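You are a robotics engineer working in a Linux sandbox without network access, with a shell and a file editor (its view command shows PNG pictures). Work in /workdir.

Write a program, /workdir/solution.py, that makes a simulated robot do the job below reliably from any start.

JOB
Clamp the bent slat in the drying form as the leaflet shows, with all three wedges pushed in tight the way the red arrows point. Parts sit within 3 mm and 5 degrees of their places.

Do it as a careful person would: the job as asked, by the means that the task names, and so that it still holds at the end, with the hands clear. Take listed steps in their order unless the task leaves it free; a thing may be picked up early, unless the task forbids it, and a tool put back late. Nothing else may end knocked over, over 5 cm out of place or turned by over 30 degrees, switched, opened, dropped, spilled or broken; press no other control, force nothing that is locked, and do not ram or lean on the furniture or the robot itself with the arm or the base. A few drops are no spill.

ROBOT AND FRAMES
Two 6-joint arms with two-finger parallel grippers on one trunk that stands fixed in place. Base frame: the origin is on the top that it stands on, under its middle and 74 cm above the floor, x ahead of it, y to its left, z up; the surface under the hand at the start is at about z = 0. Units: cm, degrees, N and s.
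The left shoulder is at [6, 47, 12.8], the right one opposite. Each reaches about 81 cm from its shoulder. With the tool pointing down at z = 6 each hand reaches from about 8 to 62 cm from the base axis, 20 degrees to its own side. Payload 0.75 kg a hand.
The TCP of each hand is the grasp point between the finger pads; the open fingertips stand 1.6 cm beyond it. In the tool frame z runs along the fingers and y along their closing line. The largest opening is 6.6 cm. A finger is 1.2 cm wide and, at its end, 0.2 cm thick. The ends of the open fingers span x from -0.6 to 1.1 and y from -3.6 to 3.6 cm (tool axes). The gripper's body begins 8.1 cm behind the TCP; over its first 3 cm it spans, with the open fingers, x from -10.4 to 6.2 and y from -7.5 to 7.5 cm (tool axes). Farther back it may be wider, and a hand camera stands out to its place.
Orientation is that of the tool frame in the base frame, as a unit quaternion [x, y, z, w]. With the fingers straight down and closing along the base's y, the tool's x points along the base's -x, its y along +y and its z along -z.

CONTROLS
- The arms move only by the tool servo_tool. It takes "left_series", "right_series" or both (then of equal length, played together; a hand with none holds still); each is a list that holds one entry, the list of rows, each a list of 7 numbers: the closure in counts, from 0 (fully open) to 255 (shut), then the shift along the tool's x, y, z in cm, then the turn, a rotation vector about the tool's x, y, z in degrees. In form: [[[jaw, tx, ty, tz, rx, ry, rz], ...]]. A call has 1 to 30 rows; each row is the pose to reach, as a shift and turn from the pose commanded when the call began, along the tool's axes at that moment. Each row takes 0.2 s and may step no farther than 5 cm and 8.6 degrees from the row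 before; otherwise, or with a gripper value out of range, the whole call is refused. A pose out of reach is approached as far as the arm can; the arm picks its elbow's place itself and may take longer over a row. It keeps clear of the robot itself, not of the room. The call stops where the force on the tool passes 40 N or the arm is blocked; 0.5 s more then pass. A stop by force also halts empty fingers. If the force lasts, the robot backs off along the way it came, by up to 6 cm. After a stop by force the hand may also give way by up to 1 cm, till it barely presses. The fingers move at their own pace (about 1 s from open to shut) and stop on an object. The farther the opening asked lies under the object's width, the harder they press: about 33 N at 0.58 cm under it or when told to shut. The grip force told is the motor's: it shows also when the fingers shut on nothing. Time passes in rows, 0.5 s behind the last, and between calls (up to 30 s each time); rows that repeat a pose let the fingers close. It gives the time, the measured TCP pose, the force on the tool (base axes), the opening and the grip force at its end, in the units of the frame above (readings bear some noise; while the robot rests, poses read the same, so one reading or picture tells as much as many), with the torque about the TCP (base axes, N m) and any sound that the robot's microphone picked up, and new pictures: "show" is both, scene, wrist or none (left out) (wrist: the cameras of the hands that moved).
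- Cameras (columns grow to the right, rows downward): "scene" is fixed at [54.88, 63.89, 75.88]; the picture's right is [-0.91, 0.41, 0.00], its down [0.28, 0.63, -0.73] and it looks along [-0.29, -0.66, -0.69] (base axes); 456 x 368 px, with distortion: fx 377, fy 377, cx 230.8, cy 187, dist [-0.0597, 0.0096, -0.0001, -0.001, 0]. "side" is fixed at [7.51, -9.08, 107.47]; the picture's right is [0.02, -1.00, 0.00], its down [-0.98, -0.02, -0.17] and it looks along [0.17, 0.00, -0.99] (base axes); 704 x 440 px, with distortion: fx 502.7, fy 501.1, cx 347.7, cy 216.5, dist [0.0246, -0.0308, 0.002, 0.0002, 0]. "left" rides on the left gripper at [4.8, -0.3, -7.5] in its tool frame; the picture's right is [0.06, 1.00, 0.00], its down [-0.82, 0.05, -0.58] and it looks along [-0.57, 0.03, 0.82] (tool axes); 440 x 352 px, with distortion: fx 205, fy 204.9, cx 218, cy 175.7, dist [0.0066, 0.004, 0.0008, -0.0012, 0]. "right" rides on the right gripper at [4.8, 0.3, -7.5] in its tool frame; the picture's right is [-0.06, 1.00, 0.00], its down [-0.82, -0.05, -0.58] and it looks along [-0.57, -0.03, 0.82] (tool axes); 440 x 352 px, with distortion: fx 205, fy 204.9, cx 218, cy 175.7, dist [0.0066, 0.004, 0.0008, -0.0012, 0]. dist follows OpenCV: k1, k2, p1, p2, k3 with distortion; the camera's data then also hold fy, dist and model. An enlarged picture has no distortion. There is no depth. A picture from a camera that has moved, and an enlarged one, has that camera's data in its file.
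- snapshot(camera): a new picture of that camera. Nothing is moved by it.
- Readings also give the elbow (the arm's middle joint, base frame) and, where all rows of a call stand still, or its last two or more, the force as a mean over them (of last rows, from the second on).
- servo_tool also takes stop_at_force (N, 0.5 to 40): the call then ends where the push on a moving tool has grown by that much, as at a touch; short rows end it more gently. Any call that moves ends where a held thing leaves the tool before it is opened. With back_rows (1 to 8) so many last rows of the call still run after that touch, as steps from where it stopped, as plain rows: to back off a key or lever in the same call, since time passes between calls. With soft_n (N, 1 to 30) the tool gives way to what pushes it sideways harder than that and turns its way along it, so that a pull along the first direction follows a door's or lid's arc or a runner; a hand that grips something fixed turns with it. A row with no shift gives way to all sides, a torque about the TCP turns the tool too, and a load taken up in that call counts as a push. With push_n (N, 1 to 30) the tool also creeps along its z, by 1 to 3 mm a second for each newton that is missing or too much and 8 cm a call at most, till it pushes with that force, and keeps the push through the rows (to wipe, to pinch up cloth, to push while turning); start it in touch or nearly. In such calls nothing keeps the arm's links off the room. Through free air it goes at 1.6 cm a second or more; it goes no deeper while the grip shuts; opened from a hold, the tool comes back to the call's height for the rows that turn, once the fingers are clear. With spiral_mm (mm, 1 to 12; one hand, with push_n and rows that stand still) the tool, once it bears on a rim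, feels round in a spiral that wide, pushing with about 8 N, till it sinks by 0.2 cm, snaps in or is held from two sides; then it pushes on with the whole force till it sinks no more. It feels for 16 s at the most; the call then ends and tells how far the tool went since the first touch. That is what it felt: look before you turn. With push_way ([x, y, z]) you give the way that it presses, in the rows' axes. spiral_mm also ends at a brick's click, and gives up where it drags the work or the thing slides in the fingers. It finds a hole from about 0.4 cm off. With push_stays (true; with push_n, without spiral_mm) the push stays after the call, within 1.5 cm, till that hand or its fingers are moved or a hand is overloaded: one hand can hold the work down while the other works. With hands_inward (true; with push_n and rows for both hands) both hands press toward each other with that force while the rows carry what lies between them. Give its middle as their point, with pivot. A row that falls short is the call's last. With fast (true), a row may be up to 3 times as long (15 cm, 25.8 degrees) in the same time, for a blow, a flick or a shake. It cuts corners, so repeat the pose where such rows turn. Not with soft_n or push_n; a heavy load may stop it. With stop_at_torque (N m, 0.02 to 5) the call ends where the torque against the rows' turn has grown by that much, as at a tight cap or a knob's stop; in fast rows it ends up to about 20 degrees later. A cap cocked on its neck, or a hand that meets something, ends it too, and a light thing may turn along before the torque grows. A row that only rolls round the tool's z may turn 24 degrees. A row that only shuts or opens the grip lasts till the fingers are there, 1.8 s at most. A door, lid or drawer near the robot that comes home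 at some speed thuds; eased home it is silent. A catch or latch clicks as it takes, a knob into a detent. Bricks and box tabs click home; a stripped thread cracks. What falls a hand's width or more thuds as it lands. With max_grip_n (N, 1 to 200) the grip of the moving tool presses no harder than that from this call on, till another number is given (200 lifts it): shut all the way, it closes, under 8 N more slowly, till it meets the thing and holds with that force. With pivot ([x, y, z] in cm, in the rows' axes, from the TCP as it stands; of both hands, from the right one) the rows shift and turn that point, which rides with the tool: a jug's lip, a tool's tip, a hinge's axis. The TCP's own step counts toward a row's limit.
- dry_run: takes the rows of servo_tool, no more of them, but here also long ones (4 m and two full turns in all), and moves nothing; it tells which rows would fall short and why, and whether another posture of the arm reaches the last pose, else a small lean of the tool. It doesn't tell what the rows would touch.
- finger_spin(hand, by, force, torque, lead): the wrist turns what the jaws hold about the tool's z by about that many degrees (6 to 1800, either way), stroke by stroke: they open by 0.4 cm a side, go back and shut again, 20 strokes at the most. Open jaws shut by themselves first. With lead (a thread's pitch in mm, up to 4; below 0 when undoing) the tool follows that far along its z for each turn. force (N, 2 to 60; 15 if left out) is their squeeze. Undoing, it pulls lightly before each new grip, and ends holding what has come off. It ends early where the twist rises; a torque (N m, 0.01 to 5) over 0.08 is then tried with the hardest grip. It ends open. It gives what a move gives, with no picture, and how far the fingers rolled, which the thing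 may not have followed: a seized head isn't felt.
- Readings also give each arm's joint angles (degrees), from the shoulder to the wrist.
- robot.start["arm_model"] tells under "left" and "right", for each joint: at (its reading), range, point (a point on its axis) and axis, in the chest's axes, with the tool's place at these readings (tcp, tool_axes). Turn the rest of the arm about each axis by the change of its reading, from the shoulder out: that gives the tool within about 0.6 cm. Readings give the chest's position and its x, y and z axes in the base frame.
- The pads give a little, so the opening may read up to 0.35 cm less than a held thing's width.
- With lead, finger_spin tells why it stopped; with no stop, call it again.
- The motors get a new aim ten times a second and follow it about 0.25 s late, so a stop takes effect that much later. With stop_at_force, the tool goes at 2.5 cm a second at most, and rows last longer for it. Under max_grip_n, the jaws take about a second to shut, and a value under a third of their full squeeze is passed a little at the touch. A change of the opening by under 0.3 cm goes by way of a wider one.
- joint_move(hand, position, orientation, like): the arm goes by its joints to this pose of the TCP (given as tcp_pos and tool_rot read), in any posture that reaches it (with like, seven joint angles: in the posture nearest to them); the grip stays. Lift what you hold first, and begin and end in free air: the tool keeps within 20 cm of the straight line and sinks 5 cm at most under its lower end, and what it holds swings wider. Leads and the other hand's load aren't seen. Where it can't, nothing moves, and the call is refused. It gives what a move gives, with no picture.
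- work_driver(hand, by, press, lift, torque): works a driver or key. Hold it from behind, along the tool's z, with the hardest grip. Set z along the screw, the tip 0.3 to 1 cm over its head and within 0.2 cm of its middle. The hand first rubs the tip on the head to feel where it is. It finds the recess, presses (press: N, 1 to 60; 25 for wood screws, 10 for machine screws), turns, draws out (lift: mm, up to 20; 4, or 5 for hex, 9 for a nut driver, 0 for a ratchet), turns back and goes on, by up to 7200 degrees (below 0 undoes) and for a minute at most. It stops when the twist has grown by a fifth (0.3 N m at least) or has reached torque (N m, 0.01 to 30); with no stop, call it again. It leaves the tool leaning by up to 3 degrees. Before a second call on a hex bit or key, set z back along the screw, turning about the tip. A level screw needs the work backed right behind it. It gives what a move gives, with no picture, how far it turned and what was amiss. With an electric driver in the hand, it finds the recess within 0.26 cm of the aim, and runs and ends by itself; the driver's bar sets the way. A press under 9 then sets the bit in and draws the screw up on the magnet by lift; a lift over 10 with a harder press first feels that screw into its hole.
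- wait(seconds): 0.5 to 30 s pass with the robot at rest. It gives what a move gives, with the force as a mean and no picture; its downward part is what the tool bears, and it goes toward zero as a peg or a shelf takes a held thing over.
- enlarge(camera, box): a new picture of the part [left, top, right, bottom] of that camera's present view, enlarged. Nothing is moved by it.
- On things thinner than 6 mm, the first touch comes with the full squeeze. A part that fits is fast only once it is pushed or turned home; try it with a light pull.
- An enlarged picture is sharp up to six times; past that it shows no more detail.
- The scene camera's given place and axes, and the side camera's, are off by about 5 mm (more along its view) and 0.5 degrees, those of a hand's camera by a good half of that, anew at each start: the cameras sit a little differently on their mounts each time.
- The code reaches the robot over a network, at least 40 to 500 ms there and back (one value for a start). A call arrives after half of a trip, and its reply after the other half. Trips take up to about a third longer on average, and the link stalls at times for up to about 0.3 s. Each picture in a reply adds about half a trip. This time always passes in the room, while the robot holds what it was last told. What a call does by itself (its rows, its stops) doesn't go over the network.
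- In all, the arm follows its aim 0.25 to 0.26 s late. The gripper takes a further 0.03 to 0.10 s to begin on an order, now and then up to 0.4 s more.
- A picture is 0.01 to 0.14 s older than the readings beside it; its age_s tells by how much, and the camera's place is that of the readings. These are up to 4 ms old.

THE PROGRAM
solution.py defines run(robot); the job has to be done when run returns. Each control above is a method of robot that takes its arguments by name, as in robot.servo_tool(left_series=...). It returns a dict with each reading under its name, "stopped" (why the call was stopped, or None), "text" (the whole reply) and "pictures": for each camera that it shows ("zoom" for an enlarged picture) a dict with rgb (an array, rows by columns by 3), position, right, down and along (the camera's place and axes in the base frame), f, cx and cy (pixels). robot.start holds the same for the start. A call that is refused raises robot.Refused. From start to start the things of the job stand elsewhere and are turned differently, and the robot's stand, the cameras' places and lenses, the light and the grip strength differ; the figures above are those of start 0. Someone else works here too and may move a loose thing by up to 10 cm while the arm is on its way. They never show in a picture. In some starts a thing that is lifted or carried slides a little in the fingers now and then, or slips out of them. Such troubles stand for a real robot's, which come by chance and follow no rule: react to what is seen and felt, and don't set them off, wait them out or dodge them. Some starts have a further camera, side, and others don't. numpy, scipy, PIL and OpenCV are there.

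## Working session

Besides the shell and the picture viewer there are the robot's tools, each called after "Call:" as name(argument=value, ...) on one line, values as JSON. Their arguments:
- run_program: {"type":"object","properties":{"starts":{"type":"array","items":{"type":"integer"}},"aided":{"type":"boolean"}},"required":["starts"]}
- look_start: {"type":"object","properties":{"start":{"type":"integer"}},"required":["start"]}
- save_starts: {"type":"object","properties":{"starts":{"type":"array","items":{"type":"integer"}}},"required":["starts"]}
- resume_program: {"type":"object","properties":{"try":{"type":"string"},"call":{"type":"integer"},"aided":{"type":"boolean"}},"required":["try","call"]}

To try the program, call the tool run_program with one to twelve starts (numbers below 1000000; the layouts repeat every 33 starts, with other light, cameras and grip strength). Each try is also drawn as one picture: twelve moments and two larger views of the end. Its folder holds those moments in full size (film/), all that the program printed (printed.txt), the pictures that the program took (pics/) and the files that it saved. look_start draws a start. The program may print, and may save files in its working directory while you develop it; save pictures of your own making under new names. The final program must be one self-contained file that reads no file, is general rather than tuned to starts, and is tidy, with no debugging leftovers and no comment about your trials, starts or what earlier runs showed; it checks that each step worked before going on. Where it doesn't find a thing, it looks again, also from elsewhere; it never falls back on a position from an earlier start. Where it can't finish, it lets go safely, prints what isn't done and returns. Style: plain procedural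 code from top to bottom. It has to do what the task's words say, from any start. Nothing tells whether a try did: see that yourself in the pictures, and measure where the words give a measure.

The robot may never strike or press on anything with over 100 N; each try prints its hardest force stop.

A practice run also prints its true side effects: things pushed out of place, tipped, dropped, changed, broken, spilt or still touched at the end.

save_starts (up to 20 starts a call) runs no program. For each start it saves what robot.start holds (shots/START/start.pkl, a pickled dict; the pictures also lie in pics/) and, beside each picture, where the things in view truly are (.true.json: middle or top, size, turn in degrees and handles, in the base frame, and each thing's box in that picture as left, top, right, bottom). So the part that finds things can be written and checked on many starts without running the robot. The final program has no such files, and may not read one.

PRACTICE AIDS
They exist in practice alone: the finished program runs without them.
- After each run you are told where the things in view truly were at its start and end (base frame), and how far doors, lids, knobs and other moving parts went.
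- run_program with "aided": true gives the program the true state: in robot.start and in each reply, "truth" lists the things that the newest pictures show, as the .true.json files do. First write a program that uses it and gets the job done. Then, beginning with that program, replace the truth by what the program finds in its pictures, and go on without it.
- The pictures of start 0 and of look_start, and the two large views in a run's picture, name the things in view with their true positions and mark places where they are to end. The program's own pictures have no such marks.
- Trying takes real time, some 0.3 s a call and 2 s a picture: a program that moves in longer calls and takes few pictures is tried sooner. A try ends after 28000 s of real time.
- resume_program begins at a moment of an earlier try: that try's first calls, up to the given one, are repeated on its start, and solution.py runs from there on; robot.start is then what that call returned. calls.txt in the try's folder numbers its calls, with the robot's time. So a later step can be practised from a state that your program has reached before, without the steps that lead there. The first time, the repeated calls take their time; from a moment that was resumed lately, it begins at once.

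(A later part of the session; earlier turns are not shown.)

Call:
run_program(starts=[100,101,102,103,104,105,106,107,108,109,110])

```text
start 100: the program ran to its end; ended at 1012 s after 645 calls; force stops 0; side effects: none; picture: runs/047_start100/film.png
truly, at the start (base frame, cm): bent slat middle [30.4, 16.4, 2.6], turned -162.0 degrees; curved clamping block middle [32.4, 33.7, 1.5], turned -8.0 degrees; bench dog middle [48.5, -20.8, 1.2], turned -89.0 degrees; wedge middle [21.7, -38.4, 2.1], turned -46.0 degrees; bench dog middle [47.6, -30.3, 3.8], turned -77.0 degrees; wedge middle [21.1, -22.0, 2.1], turned -100.0 degrees; bench dog middle [47.5, -13.0, 3.8], turned -175.0 degrees; wedge middle [41.4, -45.1, 2.1], turned -72.0 degrees; dog stand middle [35.0, -35.0, 1.3], turned -90.0 degrees; leaflet middle [62.2, -12.7, 13.3], turned -90.0 degrees
truly, at the end (base frame, cm): bent slat middle [36.5, -11.6, 5.4], turned -90.0 degrees; curved clamping block middle [35.0, -11.7, 4.3], turned -90.0 degrees; bench dog middle [31.0, -22.5, 4.6], turned -34.0 degrees; wedge middle [33.0, -21.9, 4.9], turned -78.0 degrees; bench dog middle [31.1, -0.1, 4.6], turned -127.0 degrees; wedge middle [31.4, -11.3, 4.9], turned -95.0 degrees; bench dog middle [29.3, -11.2, 4.6], turned 146.0 degrees; wedge middle [33.1, -0.8, 4.9], turned -113.0 degrees; dog stand middle [35.0, -35.0, 1.3], turned -90.0 degrees; wide splat middle [31.2, 54.7, 1.0], turned -1.0 degrees; narrow slat middle [22.5, 54.7, 1.0], turned 2.0 degrees; narrow slat middle [39.7, 54.7, 1.0], turned -3.0 degrees; round peg middle [47.0, 54.0, 2.3], turned -90.0 degrees; peg stand middle [47.0, 56.5, 0.9], turned -90.0 degrees
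the slat is clamped

start 101: the program ran to its end; ended at 1287 s after 763 calls; force stops 0; side effects: none; picture: runs/047_start101/film.png
truly, at the start (base frame, cm): bent slat middle [39.9, 10.2, 2.6], turned 135.0 degrees; curved clamping block middle [31.2, 32.0, 1.5], turned 178.0 degrees; bench dog middle [10.2, -31.5, 3.8], turned 96.0 degrees; wedge middle [21.2, -56.9, 2.1], turned -83.0 degrees; bench dog middle [49.2, -9.9, 1.2], turned -89.0 degrees; wedge middle [17.6, -8.2, 2.1], turned -9.0 degrees; bench dog middle [21.4, -18.9, 3.8], turned -94.0 degrees; wedge middle [30.9, -53.9, 2.1], turned 167.0 degrees; dog stand middle [35.0, -35.0, 1.3], turned -90.0 degrees; leaflet middle [62.7, -11.5, 13.3], turned -90.0 degrees
truly, at the end (base frame, cm): bent slat middle [36.5, -11.5, 5.4], turned -90.0 degrees; curved clamping block middle [35.0, -11.3, 4.3], turned -90.0 degrees; bench dog middle [29.3, -11.2, 4.6], turned -100.0 degrees; wedge middle [33.0, -21.8, 4.9], turned -78.0 degrees; bench dog middle [31.0, -22.4, 4.6], turned 11.0 degrees; wedge middle [31.4, -11.2, 4.9], turned -96.0 degrees; bench dog middle [31.1, -0.1, 4.6], turned -146.0 degrees; wedge middle [33.1, -0.8, 4.9], turned -114.0 degrees; dog stand middle [35.0, -35.0, 1.3], turned -90.0 degrees; wide splat middle [31.2, 54.7, 1.0], turned -1.0 degrees; narrow slat middle [22.5, 54.7, 1.0], turned 2.0 degrees; narrow slat middle [39.7, 54.7, 1.0], turned -3.0 degrees; round peg middle [47.0, 54.0, 2.3], turned -90.0 degrees; peg stand middle [47.0, 56.5, 0.9], turned -90.0 degrees; round peg middle [47.0, 59.0, 2.3], turned -90.0 degrees
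the slat is clamped

start 102: the program ran to its end; ended at 872 s after 586 calls; force stops 0; side effects: none; picture: runs/047_start102/film.png
truly, at the start (base frame, cm): bent slat middle [31.7, 23.7, 2.6], turned 173.0 degrees; curved clamping block middle [47.4, 42.5, 1.5], turned 28.0 degrees; bench dog middle [20.5, -20.8, 1.2], turned 106.0 degrees; wedge middle [22.0, -39.7, 2.1], turned -154.0 degrees; bench dog middle [8.1, -20.7, 3.8], turned -50.0 degrees; wedge middle [10.0, -6.6, 2.1], turned -133.0 degrees; bench dog middle [20.7, 6.5, 3.8], turned -157.0 degrees; wedge middle [31.2, -36.2, 2.1], turned -86.0 degrees; dog stand middle [35.0, -25.0, 1.3], turned -90.0 degrees; leaflet middle [56.3, -10.1, 13.3], turned -94.0 degrees
truly, at the end (base frame, cm): bent slat middle [36.5, -1.3, 5.4], turned -90.0 degrees; curved clamping block middle [35.0, -1.5, 4.3], turned -90.0 degrees; bench dog middle [31.0, -12.4, 4.6], turned -127.0 degrees; wedge middle [31.4, -1.3, 4.9], turned -96.0 degrees; bench dog middle [29.3, -1.2, 4.6], turned 17.0 degrees; wedge middle [33.0, -11.8, 4.9], turned -78.0 degrees; bench dog middle [31.1, 9.9, 4.6], turned 11.0 degrees; wedge middle [33.1, 9.2, 4.9], turned -114.0 degrees; dog stand middle [35.0, -25.0, 1.3], turned -90.0 degrees; wide splat middle [31.2, 64.7, 1.0], turned -1.0 degrees; narrow slat middle [22.5, 64.7, 1.0], turned 2.0 degrees; narrow slat middle [39.7, 64.7, 1.0], turned -3.0 degrees; round peg middle [47.0, 64.0, 2.3], turned -90.0 degrees; peg stand middle [47.0, 66.5, 0.9], turned -90.0 degrees; round peg middle [47.0, 69.0, 2.3], turned -90.0 degrees
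the slat is clamped

start 103: the program ran to its end; ended at 1144 s after 617 calls; force stops 0; side effects: none; picture: runs/047_start103/film.png
truly, at the start (base frame, cm): bent slat middle [23.2, 21.7, 2.6], turned -169.0 degrees; curved clamping block middle [33.6, 34.6, 1.5], turned 170.0 degrees; bench dog middle [35.7, -20.9, 3.8], turned -180.0 degrees; wedge middle [35.4, -33.8, 2.1], turned 148.0 degrees; bench dog middle [50.0, -28.5, 3.8], turned 148.0 degrees; wedge middle [45.7, -39.6, 2.1], turned -52.0 degrees; bench dog middle [15.6, -16.5, 3.8], turned -48.0 degrees; wedge middle [49.1, -11.3, 2.1], turned 86.0 degrees; dog stand middle [35.0, -25.0, 1.3], turned -90.0 degrees; leaflet middle [62.7, -1.3, 13.3], turned -90.0 degrees
truly, at the end (base frame, cm): bent slat middle [36.5, -1.6, 5.4], turned -90.0 degrees; curved clamping block middle [35.0, -1.7, 4.3], turned -90.0 degrees; bench dog middle [31.0, -12.4, 4.6], turned -124.0 degrees; wedge middle [31.4, -1.3, 4.9], turned -95.0 degrees; bench dog middle [29.3, -1.2, 4.6], turned 138.0 degrees; wedge middle [33.1, 9.2, 4.9], turned -114.0 degrees; bench dog middle [31.1, 9.9, 4.6], turned 70.0 degrees; wedge middle [33.0, -11.8, 4.9], turned -77.0 degrees; dog stand middle [35.0, -25.0, 1.3], turned -90.0 degrees; wide splat middle [31.2, 64.7, 1.0], turned -1.0 degrees; narrow slat middle [22.5, 64.7, 1.0], turned 2.0 degrees; narrow slat middle [39.7, 64.7, 1.0], turned -3.0 degrees; round peg middle [47.0, 64.0, 2.3], turned -90.0 degrees; peg stand middle [47.0, 66.5, 0.9], turned -90.0 degrees; round peg middle [47.0, 69.0, 2.3], turned -90.0 degrees
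the slat is clamped

start 104: the program ran to its end; ended at 926 s after 627 calls; force stops 0; side effects: none; picture: runs/047_start104/film.png
truly, at the start (base frame, cm): bent slat middle [29.0, 24.0, 2.6], turned 23.0 degrees; curved clamping block middle [43.9, 42.8, 1.5], turned 4.0 degrees; bench dog middle [52.6, -33.7, 3.8], turned 85.0 degrees; wedge middle [57.1, -25.4, 2.1], turned 26.0 degrees; bench dog middle [19.9, -3.1, 3.8], turned 6.0 degrees; wedge middle [24.7, -39.3, 2.1], turned 147.0 degrees; bench dog middle [31.5, -22.3, 3.4], turned 22.0 degrees; wedge middle [17.7, -21.4, 2.1], turned -31.0 degrees; dog stand middle [35.0, -25.0, 1.3], turned -90.0 degrees; leaflet middle [60.7, 7.8, 13.3], turned -90.0 degrees
truly, at the end (base frame, cm): bent slat middle [36.5, -1.5, 5.4], turned -90.0 degrees; curved clamping block middle [35.0, -1.3, 4.3], turned -90.0 degrees; bench dog middle [29.3, -1.2, 4.6], turned 78.0 degrees; wedge middle [33.0, -11.9, 4.9], turned -78.0 degrees; bench dog middle [31.1, 9.9, 4.6], turned 79.0 degrees; wedge middle [31.4, -1.4, 4.9], turned -95.0 degrees; bench dog middle [31.0, -12.4, 4.6], turned 124.0 degrees; wedge middle [33.1, 9.2, 4.9], turned -114.0 degrees; dog stand middle [35.0, -25.0, 1.3], turned -90.0 degrees; wide splat middle [31.2, 64.7, 1.0], turned -1.0 degrees; narrow slat middle [22.5, 64.7, 1.0], turned 2.0 degrees; narrow slat middle [39.7, 64.7, 1.0], turned -3.0 degrees; round peg middle [47.0, 64.0, 2.3], turned -90.0 degrees; peg stand middle [47.0, 66.5, 0.9], turned -90.0 degrees; round peg middle [47.0, 69.0, 2.3], turned -90.0 degrees
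the slat is clamped

start 105: the program ran to its end; ended at 827 s after 564 calls; force stops 0; side effects: none; picture: runs/047_start105/film.png
truly, at the start (base frame, cm): bent slat middle [33.6, 21.4, 2.6], turned -8.0 degrees; curved clamping block middle [33.6, 40.9, 1.5], turned 28.0 degrees; bench dog middle [47.3, -42.2, 3.8], turned 176.0 degrees; wedge middle [30.0, -40.8, 2.1], turned -171.0 degrees; bench dog middle [13.0, -24.0, 3.8], turned 69.0 degrees; wedge middle [52.9, -30.8, 2.1], turned 24.0 degrees; bench dog middle [48.5, -3.6, 3.8], turned 40.0 degrees; wedge middle [49.1, -13.7, 2.1], turned -103.0 degrees; dog stand middle [35.0, -25.0, 1.3], turned -90.0 degrees; leaflet middle [62.7, -1.5, 13.3], turned -90.0 degrees
truly, at the end (base frame, cm): bent slat middle [36.5, -1.4, 5.4], turned -90.0 degrees; curved clamping block middle [35.0, -1.7, 4.3], turned -90.0 degrees; bench dog middle [31.1, 10.0, 4.6], turned 123.0 degrees; wedge middle [31.4, -1.3, 4.9], turned -95.0 degrees; bench dog middle [29.3, -1.2, 4.6], turned 169.0 degrees; wedge middle [33.0, -11.8, 4.9], turned -77.0 degrees; bench dog middle [30.9, -12.4, 4.6], turned -10.0 degrees; wedge middle [33.1, 9.2, 4.9], turned -113.0 degrees; dog stand middle [35.0, -25.0, 1.3], turned -90.0 degrees; wide splat middle [31.2, 64.7, 1.0], turned -1.0 degrees; narrow slat middle [22.5, 64.7, 1.0], turned 2.0 degrees; narrow slat middle [39.7, 64.7, 1.0], turned -3.0 degrees; round peg middle [47.0, 64.0, 2.3], turned -90.0 degrees; peg stand middle [47.0, 66.5, 0.9], turned -90.0 degrees; round peg middle [47.0, 69.0, 2.3], turned -90.0 degrees
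the slat is clamped

start 106: the program ran to its end; ended at 999 s after 582 calls; force stops 0; side effects: none; picture: runs/047_start106/film.png
truly, at the start (base frame, cm): bent slat middle [36.0, 22.5, 2.6], turned -173.0 degrees; curved clamping block middle [43.6, 38.8, 1.5], turned -17.0 degrees; bench dog middle [24.5, -15.8, 3.8], turned -104.0 degrees; wedge middle [37.9, -42.3, 2.1], turned 67.0 degrees; bench dog middle [48.6, -4.6, 3.8], turned -50.0 degrees; wedge middle [18.5, -25.0, 2.1], turned -156.0 degrees; bench dog middle [19.1, -11.2, 3.8], turned -174.0 degrees; wedge middle [28.3, -37.3, 2.1], turned 153.0 degrees; dog stand middle [35.0, -25.0, 1.3], turned -90.0 degrees; leaflet middle [62.7, -1.5, 13.3], turned -90.0 degrees
truly, at the end (base frame, cm): bent slat middle [36.5, -1.4, 5.4], turned -90.0 degrees; curved clamping block middle [35.0, -1.5, 4.3], turned -90.0 degrees; bench dog middle [29.3, -1.2, 4.6], turned 160.0 degrees; wedge middle [33.0, -11.9, 4.9], turned -78.0 degrees; bench dog middle [31.0, -12.4, 4.6], turned -98.0 degrees; wedge middle [33.1, 9.2, 4.9], turned -114.0 degrees; bench dog middle [31.1, 9.9, 4.6], turned -99.0 degrees; wedge middle [31.4, -1.3, 4.9], turned -95.0 degrees; dog stand middle [35.0, -25.0, 1.3], turned -90.0 degrees; wide splat middle [31.2, 64.7, 1.0], turned -1.0 degrees; narrow slat middle [22.5, 64.7, 1.0], turned 2.0 degrees; narrow slat middle [39.7, 64.7, 1.0], turned -3.0 degrees; peg stand middle [47.0, 66.5, 0.9], turned -90.0 degrees
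the slat is clamped

start 107: the program ran to its end; ended at 171 s after 66 calls; force stops 0; side effects: none; picture: runs/047_start107/film.png
truly, at the start (base frame, cm): bent slat middle [37.5, 19.6, 2.6], turned 11.0 degrees; curved clamping block middle [37.0, 35.1, 1.5], turned -19.0 degrees; bench dog middle [19.2, -24.9, 3.8], turned -172.0 degrees; wedge middle [46.8, -28.7, 2.1], turned -88.0 degrees; bench dog middle [21.3, 1.9, 3.8], turned 103.0 degrees; wedge middle [28.0, -32.0, 2.1], turned 32.0 degrees; bench dog middle [53.4, -36.4, 3.8], turned 121.0 degrees; wedge middle [23.8, -41.6, 2.1], turned -59.0 degrees; dog stand middle [35.0, -25.0, 1.3], turned -90.0 degrees; leaflet middle [62.7, -1.5, 13.3], turned -90.0 degrees
truly, at the end (base frame, cm): bent slat middle [37.5, 19.6, 2.6], turned 11.0 degrees; curved clamping block middle [37.0, 35.1, 1.5], turned -19.0 degrees; bench dog middle [19.2, -24.9, 3.8], turned -172.0 degrees; wedge middle [46.8, -28.7, 2.1], turned -88.0 degrees; bench dog middle [21.3, 1.9, 3.8], turned 103.0 degrees; wedge middle [28.0, -32.0, 2.1], turned 32.0 degrees; bench dog middle [53.4, -36.4, 3.8], turned 121.0 degrees; wedge middle [23.8, -41.6, 2.1], turned -59.0 degrees; dog stand middle [35.0, -25.0, 1.3], turned -90.0 degrees; wide splat middle [31.2, 64.7, 1.0], turned -1.0 degrees; narrow slat middle [22.5, 64.7, 1.0], turned 2.0 degrees; narrow slat middle [39.7, 64.7, 1.0], turned -3.0 degrees; round peg middle [47.0, 64.0, 2.3], turned -90.0 degrees; peg stand middle [47.0, 66.5, 0.9], turned -90.0 degrees; round peg middle [47.0, 69.0, 2.3], turned -90.0 degrees
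trouble: the fingers don't get round the slat
trouble: there is no way to grip the slat and bring it to its place
trouble: there is no way to grip the slat and bring it to its place
trouble: there is no way to grip the slat and bring it to its place
trouble: there is no way to grip the slat and bring it to its place
not done: slat, block, dog 1, dog 2, dog 3, wedge 1, wedge 2, wedge 3

start 108: the program ran to its end; ended at 819 s after 564 calls; force stops 0; side effects: none; picture: runs/047_start108/film.png
truly, at the start (base frame, cm): bent slat middle [46.1, 22.9, 2.6], turned -176.0 degrees; curved clamping block middle [38.0, 43.4, 1.5], turned -12.0 degrees; bench dog middle [15.8, -22.2, 3.8], turned 95.0 degrees; wedge middle [59.6, -35.4, 2.1], turned 140.0 degrees; bench dog middle [18.4, 2.6, 3.8], turned 147.0 degrees; wedge middle [35.9, -37.2, 2.1], turned 53.0 degrees; bench dog middle [18.5, -35.4, 3.8], turned 84.0 degrees; wedge middle [51.1, -29.9, 2.1], turned -44.0 degrees; dog stand middle [35.0, -25.0, 1.3], turned -90.0 degrees; leaflet middle [62.1, -3.2, 13.3], turned -89.0 degrees
truly, at the end (base frame, cm): bent slat middle [36.5, -1.3, 5.4], turned -90.0 degrees; curved clamping block middle [35.0, -1.3, 4.3], turned -90.0 degrees; bench dog middle [29.3, -1.2, 4.6], turned -153.0 degrees; wedge middle [33.0, -11.8, 4.9], turned -78.0 degrees; bench dog middle [31.1, 9.9, 4.6], turned 165.0 degrees; wedge middle [33.1, 9.1, 4.9], turned -114.0 degrees; bench dog middle [31.0, -12.4, 4.6], turned -72.0 degrees; wedge middle [31.4, -1.3, 4.9], turned -96.0 degrees; dog stand middle [35.0, -25.0, 1.3], turned -90.0 degrees; wide splat middle [31.2, 64.7, 1.0], turned -1.0 degrees; narrow slat middle [22.5, 64.7,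 1.0], turned 2.0 degrees; narrow slat middle [39.7, 64.7, 1.0], turned -3.0 degrees; round peg middle [47.0, 64.0, 2.3], turned -90.0 degrees; peg stand middle [47.0, 66.5, 0.9], turned -90.0 degrees
the slat is clamped

start 109: the program ran to its end; ended at 891 s after 602 calls; force stops 0; side effects: none; picture: runs/047_start109/film.png
truly, at the start (base frame, cm): bent slat middle [28.0, 13.2, 2.6], turned -171.0 degrees; curved clamping block middle [29.0, 33.1, 1.5], turned 1.0 degrees; bench dog middle [46.1, -11.1, 3.8], turned 33.0 degrees; wedge middle [40.2, -47.2, 2.1], turned 51.0 degrees; bench dog middle [19.7, -18.2, 3.8], turned -38.0 degrees; wedge middle [10.9, -31.6, 2.1], turned 12.0 degrees; bench dog middle [9.3, -17.6, 3.8], turned -58.0 degrees; wedge middle [20.8, -35.5, 2.1], turned 33.0 degrees; dog stand middle [35.0, -35.0, 1.3], turned -90.0 degrees; leaflet middle [60.8, -13.2, 13.3], turned -92.0 degrees
truly, at the end (base frame, cm): bent slat middle [36.5, -11.4, 5.4], turned -90.0 degrees; curved clamping block middle [35.0, -11.5, 4.3], turned -90.0 degrees; bench dog middle [31.0, -22.4, 4.6], turned 21.0 degrees; wedge middle [33.1, -0.7, 4.9], turned -114.0 degrees; bench dog middle [29.3, -11.2, 4.6], turned -127.0 degrees; wedge middle [33.0, -21.9, 4.9], turned -78.0 degrees; bench dog middle [31.1, 0.0, 4.6], turned 35.0 degrees; wedge middle [31.4, -11.3, 4.9], turned -96.0 degrees; dog stand middle [35.0, -35.0, 1.3], turned -90.0 degrees; wide splat middle [31.2, 54.7, 1.0], turned -1.0 degrees; narrow slat middle [22.5, 54.7, 1.0], turned 2.0 degrees; narrow slat middle [39.7, 54.7, 1.0], turned -3.0 degrees; peg stand middle [47.0, 56.5, 0.9], turned -90.0 degrees
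the slat is clamped

start 110: the program ran to its end; ended at 1226 s after 659 calls; force stops 0; side effects: none; picture: runs/047_start110/film.png
truly, at the start (base frame, cm): bent slat middle [35.8, 23.0, 2.6], turned 177.0 degrees; curved clamping block middle [31.9, 35.7, 1.5], turned -176.0 degrees; bench dog middle [45.8, -35.7, 3.8], turned -110.0 degrees; wedge middle [-1.1, -10.9, 2.1], turned 122.0 degrees; bench dog middle [42.4, -29.6, 3.8], turned 98.0 degrees; wedge middle [28.7, -35.4, 2.1], turned -4.0 degrees; bench dog middle [37.3, -37.4, 3.8], turned -72.0 degrees; wedge middle [20.1, -38.1, 2.1], turned 167.0 degrees; leaflet middle [48.3, -4.3, 13.3], turned -83.0 degrees; dog stand middle [25.0, -25.0, 1.3], turned -90.0 degrees
truly, at the end (base frame, cm): bent slat middle [26.5, -1.7, 5.4], turned -90.0 degrees; curved clamping block middle [25.0, -1.6, 4.3], turned -90.0 degrees; bench dog middle [21.1, 10.0, 4.6], turned -145.0 degrees; wedge middle [-9.2, -0.8, 2.1], turned 121.0 degrees; bench dog middle [21.0, -12.4, 4.6], turned 11.0 degrees; wedge middle [23.1, 9.3, 4.9], turned -114.0 degrees; bench dog middle [19.3, -1.2, 4.6], turned -123.0 degrees; wedge middle [21.4, -1.3, 4.9], turned -96.0 degrees; dog stand middle [25.0, -25.0, 1.3], turned -90.0 degrees; round peg middle [37.0, 64.0, 2.3], turned -90.0 degrees; narrow slat middle [29.7, 64.7, 1.0], turned -3.0 degrees; wide splat middle [21.2, 64.7, 1.0], turned -1.0 degrees; peg stand middle [37.0, 66.5, 0.9], turned -90.0 degrees; round peg middle [37.0, 69.0, 2.3], turned -90.0 degrees; narrow slat middle [12.5, 64.7, 1.0], turned 2.0 degrees
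trouble: the right arm finds no clear way
trouble: the left arm finds no clear way
trouble: the right arm finds no clear way
trouble: the right arm finds no clear way
trouble: the right arm finds no clear way
trouble: the right arm finds no clear way
not done: slat, block, dog 1, dog 2, dog 3, wedge 1, wedge 2, wedge 3
```

```bash
cd /workdir; ls runs/047_start107 runs/047_start107/pics | head -70; cat runs/047_start107/calls.txt | tr '\n' ';' | cut -c1-2500; cat dev/hook.py; cat dev/resume.py
```

```text
runs/047_start107:
calls.txt
film
film.png
pics
printed.txt
solution.py

runs/047_start107/pics:
000_left.json
000_left.png
000_right.json
000_right.png
000_scene.json
000_scene.png
000_side.json
000_side.png
006_right.json
006_right.png
009_right.json
009_right.png
012_right.json
012_right.png
014_right.json
014_right.png
018_right.json
018_right.png
021_right.json
021_right.png
023_right.json
023_right.png
026_right.json
026_right.png
029_right.json
029_right.png
031_right.json
031_right.png
033_right.json
033_right.png
037_left.json
037_left.png
040_left.json
040_left.png
043_left.json
043_left.png
045_left.json
045_left.png
049_left.json
049_left.png
052_left.json
052_left.png
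054_left.json
054_left.png
057_left.json
057_left.png
061_left.json
061_left.png
065_left.json
065_left.png
078_left.json
078_left.png
082_left.json
082_left.png
1 1.0 s joint_move;2 4.5 s servo_tool;3 5.3 s joint_move;4 7.5 s servo_tool;5 7.7 s snapshot;6 13.9 s servo_tool;7 14.1 s snapshot;8 19.7 s servo_tool;9 19.8 s snapshot;10 23.4 s servo_tool;11 23.5 s snapshot;12 25.1 s servo_tool;13 28.5 s servo_tool;14 28.7 s snapshot;15 32.1 s servo_tool;16 32.3 s snapshot;17 37.2 s servo_tool;18 37.4 s snapshot;19 40.4 s servo_tool;20 40.6 s snapshot;21 42.8 s servo_tool;22 43.0 s snapshot;23 45.0 s servo_tool;24 45.1 s snapshot;25 47.4 s servo_tool;26 47.5 s snapshot;27 54.1 s servo_tool;28 57.7 s servo_tool;29 57.8 s snapshot;30 63.1 s servo_tool;31 63.2 s snapshot;32 68.8 s servo_tool;33 69.1 s snapshot;34 72.6 s servo_tool;35 72.8 s snapshot;36 74.5 s servo_tool;37 77.5 s servo_tool;38 77.6 s snapshot;39 80.0 s servo_tool;40 80.2 s snapshot;41 82.5 s servo_tool;42 82.6 s snapshot;43 85.3 s servo_tool;44 85.4 s snapshot;45 115.7 s servo_tool;46 119.1 s servo_tool;47 119.3 s snapshot;48 121.5 s servo_tool;49 123.0 s servo_tool;50 123.2 s snapshot;51 124.6 s servo_tool;52 125.6 s servo_tool;53 126.7 s servo_tool;54 127.8 s servo_tool;55 128.9 s servo_tool;56 129.9 s servo_tool;57 132.2 s servo_tool;58 134.4 s servo_tool;59 135.3 s joint_move;60 137.7 s servo_tool;61 137.8 s snapshot;62 139.7 s servo_tool;63 145.3 s servo_tool;64 145.5 s snapshot;65 164.9 s joint_move;66 170.5 s servo_tool;


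# ======== development hooks
import pickle, sys, time, traceback, functools
np.set_printoptions(precision=2, suppress=True, linewidth=200)
OUT = open('out.txt', 'w')
def say(*a): print('%6.1f' % WORLD.get('reply', {}).get('time_s', 0), *a, file=OUT, flush=True)
def print(*a, _p=print, **k):
    if 'file' not in k: say('PRINT', *a)
    e = sys.exc_info()[1]
    if 'file' not in k and e is not None and not isinstance(e, Trouble): say('EXC', repr(e)[:80], [(f.name, f.lineno) for f in traceback.extract_tb(e.__traceback__) if f.name != 'g'][-4:])
    _p(*a, **k)
def dump(name, **kw):
    W = {k: v for k, v in WORLD.items() if k not in ('robot', 'reply', 'views', 'first_views')}
    W['reply'] = {k: v for k, v in WORLD['reply'].items() if k != 'pictures'}
    pickle.dump(dict(W=W, **kw), open(name + '.pkl', 'wb'))
VIEWS, FITS = [], []
def brief(m): return '%s yaw %.1f tilt %.1f' % (m[:3, 3], bearing(m[:3, 0]), np.degrees(np.arccos(np.clip(abs(m[2, 2]), -1, 1))))
def wrapped(name, after=None, before=None):
    f = globals()[name]
    def g(*a, **k):
        c = before(*a, **k) if before else None
        t = time.process_time(); r = f(*a, **k); WORLD['cpu'] = time.process_time() - t
        if after: after(r, c, *a, **k)
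        return r
    globals()[name] = g
def _mv(v, c, hand, picture, reply):
    v['id'] = len(VIEWS); VIEWS.append((hand, picture, {k: x for k, x in reply.items() if k != 'pictures'}))
wrapped('make_view', _mv)
def _fit(r, c, views, kind, edges, place, *a, **k):
    WORLD['fit'] = 'v%s share %.2f n %d' % ([v['id'] for v in views], r[2], r[3])
    if kind and len(views) < 3: FITS.append((kind, [(v['id'], place(r[0], v)) for v in views], r[2], r[3]))
    WORLD.setdefault("best", []).append((r[2] * r[3] ** 0.5, WORLD["fit"])); WORLD["best"] = WORLD["best"][-20:]
wrapped('fit_edges', _fit)
wrapped('send', lambda r, c, hand, goals, **o: (r['stopped'] or o) and say('    send', hand, {k: v for k, v in o.items() if k != 'push_way'}, 'moved', tool_pose(hand)[:3, 3] - c, 'F', r[hand + '_contact_force'], (r['stopped'] or '')[:160], [l for l in r['text'].split('\n') if 'spiral' in l or 'sound' in l][:2]), lambda hand, *a, **k: tool_pose(hand)[:3, 3])
wrapped('settle', lambda r, c, hand, goal, *a, **k: r > 0.15 and say('    settle', hand, 'left %.2f' % r, tool_pose(hand)[:3, 3] - goal[:3, 3], 'in %.1f s' % (WORLD['reply']['time_s'] - c)), lambda *a, **k: WORLD['reply']['time_s'])
wrapped('search', lambda r, c, views, kind, *a, **k: say('  search', kind, [v['id'] for v in views][:4], ['%s t%.2f' % (brief(t['pose']), t['trust']) for t in r], 'cpu %.1f' % WORLD['cpu']))
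wrapped('plan_carry', lambda r, c, thing, *a: say('  plan', thing['kind'], thing['pose'][:3, 3], 'cost %.1f' % r['cost'], r.get('hand'), r.get('grip'), r.get('final'), 'cpu %.1f' % WORLD['cpu']))
wrapped('pick_up', lambda r, c, thing, plan: say(' pick', thing['kind'], r, 'opening', opening(plan['hand'])), lambda thing, plan: say(' PICK', thing['kind'], plan['hand'], brief(plan['from'] @ GRIPS[thing['kind']][plan['grip']]['pose']), '->', brief(plan['to'] @ GRIPS[thing['kind']][plan['grip']]['pose'])))
wrapped('lies_as_known', lambda r, c, views, thing, *a: say('   lies', thing['kind'], r, WORLD['best'][0][1], [b[1].split()[-3] for b in WORLD['best'][1:]] or '', 'change', untwist(inv(c) @ thing['pose'])), lambda views, thing, *a: (WORLD.update(best=[]), thing['pose'])[1])
wrapped('plan_shove', lambda r, c, thing: say(' SHOVE', thing['kind'], r[1], r[2], 'cpu %.1f' % WORLD['cpu']))
wrapped('measure_in_hand', lambda r, c, hand, *a: say('   in hand', max(WORLD['best'])[1], 'change', untwist(shift(-FINGERTIP) @ WORLD['held'][hand]['in_hand'] @ inv(c) @ shift(FINGERTIP)), 'opening', opening(hand)), lambda hand, *a: WORLD['held'][hand]['in_hand'])
wrapped('align_on_form', lambda r, c, view, *a: say('   form', WORLD['fit'], untwist(inv(form_pose()) @ r @ form_pose())))
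wrapped('inspect', lambda r, c, thing, station, *a: say(' ERROR', thing['kind'], station, r))
wrapped('plan_push', lambda r, c, thing, spot, d, length, *a, **k: say(' push', thing['kind'], r[0], brief(r[1]), 'length %.2f' % length))
wrapped('let_go', None, lambda hand, placed: say(' let go', hand, untwist(inv(placed) @ tool_pose(hand) @ WORLD['held'][hand]['in_hand']), 'F', WORLD['reply'][hand + '_contact_force']))
wrapped('feel_down', lambda r, c, hand, goal, beyond, *a: say('    feel', hand, 'beyond', beyond, 'left', (tool_pose(hand) - goal)[:3, 3], 'F', WORLD['reply'][hand + '_contact_force']))
wrapped('still_there', lambda r, c, *a: say(' still there', r))
def _offs(r, c, things, *a):
    if len(things) == 2:
        st = int(np.argmin([norm(apply(inv(form_pose()), things[1]['pose'][:3, 3])[:2] - h) for h in HOLES]))
        say('  offset', st, '%.3f' % ((things[0]['pose'][:3, 3] - apply(things[1]['pose'], [0, 0, PIN_LENGTH - DOG_LENGTH / 2])) @ arrow_direction(st)), r['hand'], 'w', misplacement(things[0], st), 'd', misplacement(things[1], st)[:5], 'view %.0f' % wrap(bearing(camera_pose(r)[:3, 1]) - bearing(arrow_direction(st))))
wrapped('look_on_form', _offs)
wrapped('wedge_excess', lambda r, c, w, st: say(' EXCESS', st, '%.3f' % r))
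wrapped('push', lambda r, c, thing, stance, d, start, end: say(' PUSHED', thing['kind'], 'from %.2f to %.2f went %.3f' % (start, end, r)))
wrapped('see_to', None, lambda *a: say('STEP', *a))
LOG = []
wrapped('send', lambda r, c, hand, goals, **o: LOG.append(dict(hand=hand, cmd=inverse(hand, WORLD['arms'][hand]['command']), read=inverse(hand, read_pose(hand, r)), before=c, t=r['time_s'], ok=WORLD['arms'][hand]['in_step'] and not o, held=hand in WORLD['held'], path=np.array([inverse(hand, g) for g in goals]))), lambda hand, *a, **k: (inverse(hand, WORLD['arms'][hand]['command']), inverse(hand, read_pose(hand, WORLD['reply']))))
CREEP = []
wrapped('send', lambda r, c, hand, goals, **o: len(goals) == 2 and goals[0] is goals[1] and CREEP.append('%.2f>%.2f' % (norm(goals[0][:3, 3] - c[0]), (apply(tool_pose(hand), FINGERTIP) - c[1]) @ unit(goals[0][:3, 3] - c[0]))), lambda hand, *a, **k: (WORLD['arms'][hand]['command'][:3, 3].copy(), apply(tool_pose(hand), FINGERTIP)))
wrapped('push', lambda *a: (say('  creep', *CREEP), CREEP.clear()))
def guarded(robot, fn):
    try: fn(robot)
    except Exception as e: say('EXC', [(f.name, f.lineno) for f in traceback.extract_tb(e.__traceback__) if f.name != 'g'][2:]); print(repr(e)[:200])
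    finally:
        say('form', WORLD['calibration'][:4], 'cpu %.0f' % time.process_time()); dump('end', views=VIEWS, fits=FITS, log=LOG, truth=robot.start.get('truth')); OUT.flush()
def resume_from(RUN, steps, lost=('slat',), things=None):
    global begin, get_bearings, STEPS
    d = pickle.load(open(f'/workdir/runs/{RUN}/end.pkl', 'rb')); b = begin
    def begin(robot):
        start = robot.start
        class R:
            Refused = robot.Refused
            def __getattr__(self, n): return getattr(robot, n)
        r = R(); r.start = {**d['views'][0][2], 'pictures': {h: p for h, p, _ in d['views'][:2]}}
        b(r); WORLD['robot'] = robot; WORLD['reply'] = robot.wait(seconds=0.5)
        for k in ('calibration', 'covariance', 'things', 'wall', 'form_found', 'table_colours'): WORLD[k] = d['W'][k]
        for h in SHOULDER: WORLD['arms'][h]['command'] = resting_command(h)
        for t in WORLD['things']:
            t['lost'] = t['kind'] in lost
    def get_bearings(): pass
    STEPS = STEPS[:steps]
def truth_of(name):
    r = WORLD['robot'].snapshot(camera='scene')
    return [(t['centre'], t['yaw'], t['tilt']) for t in r.get('truth', []) if name in t['name']]
```

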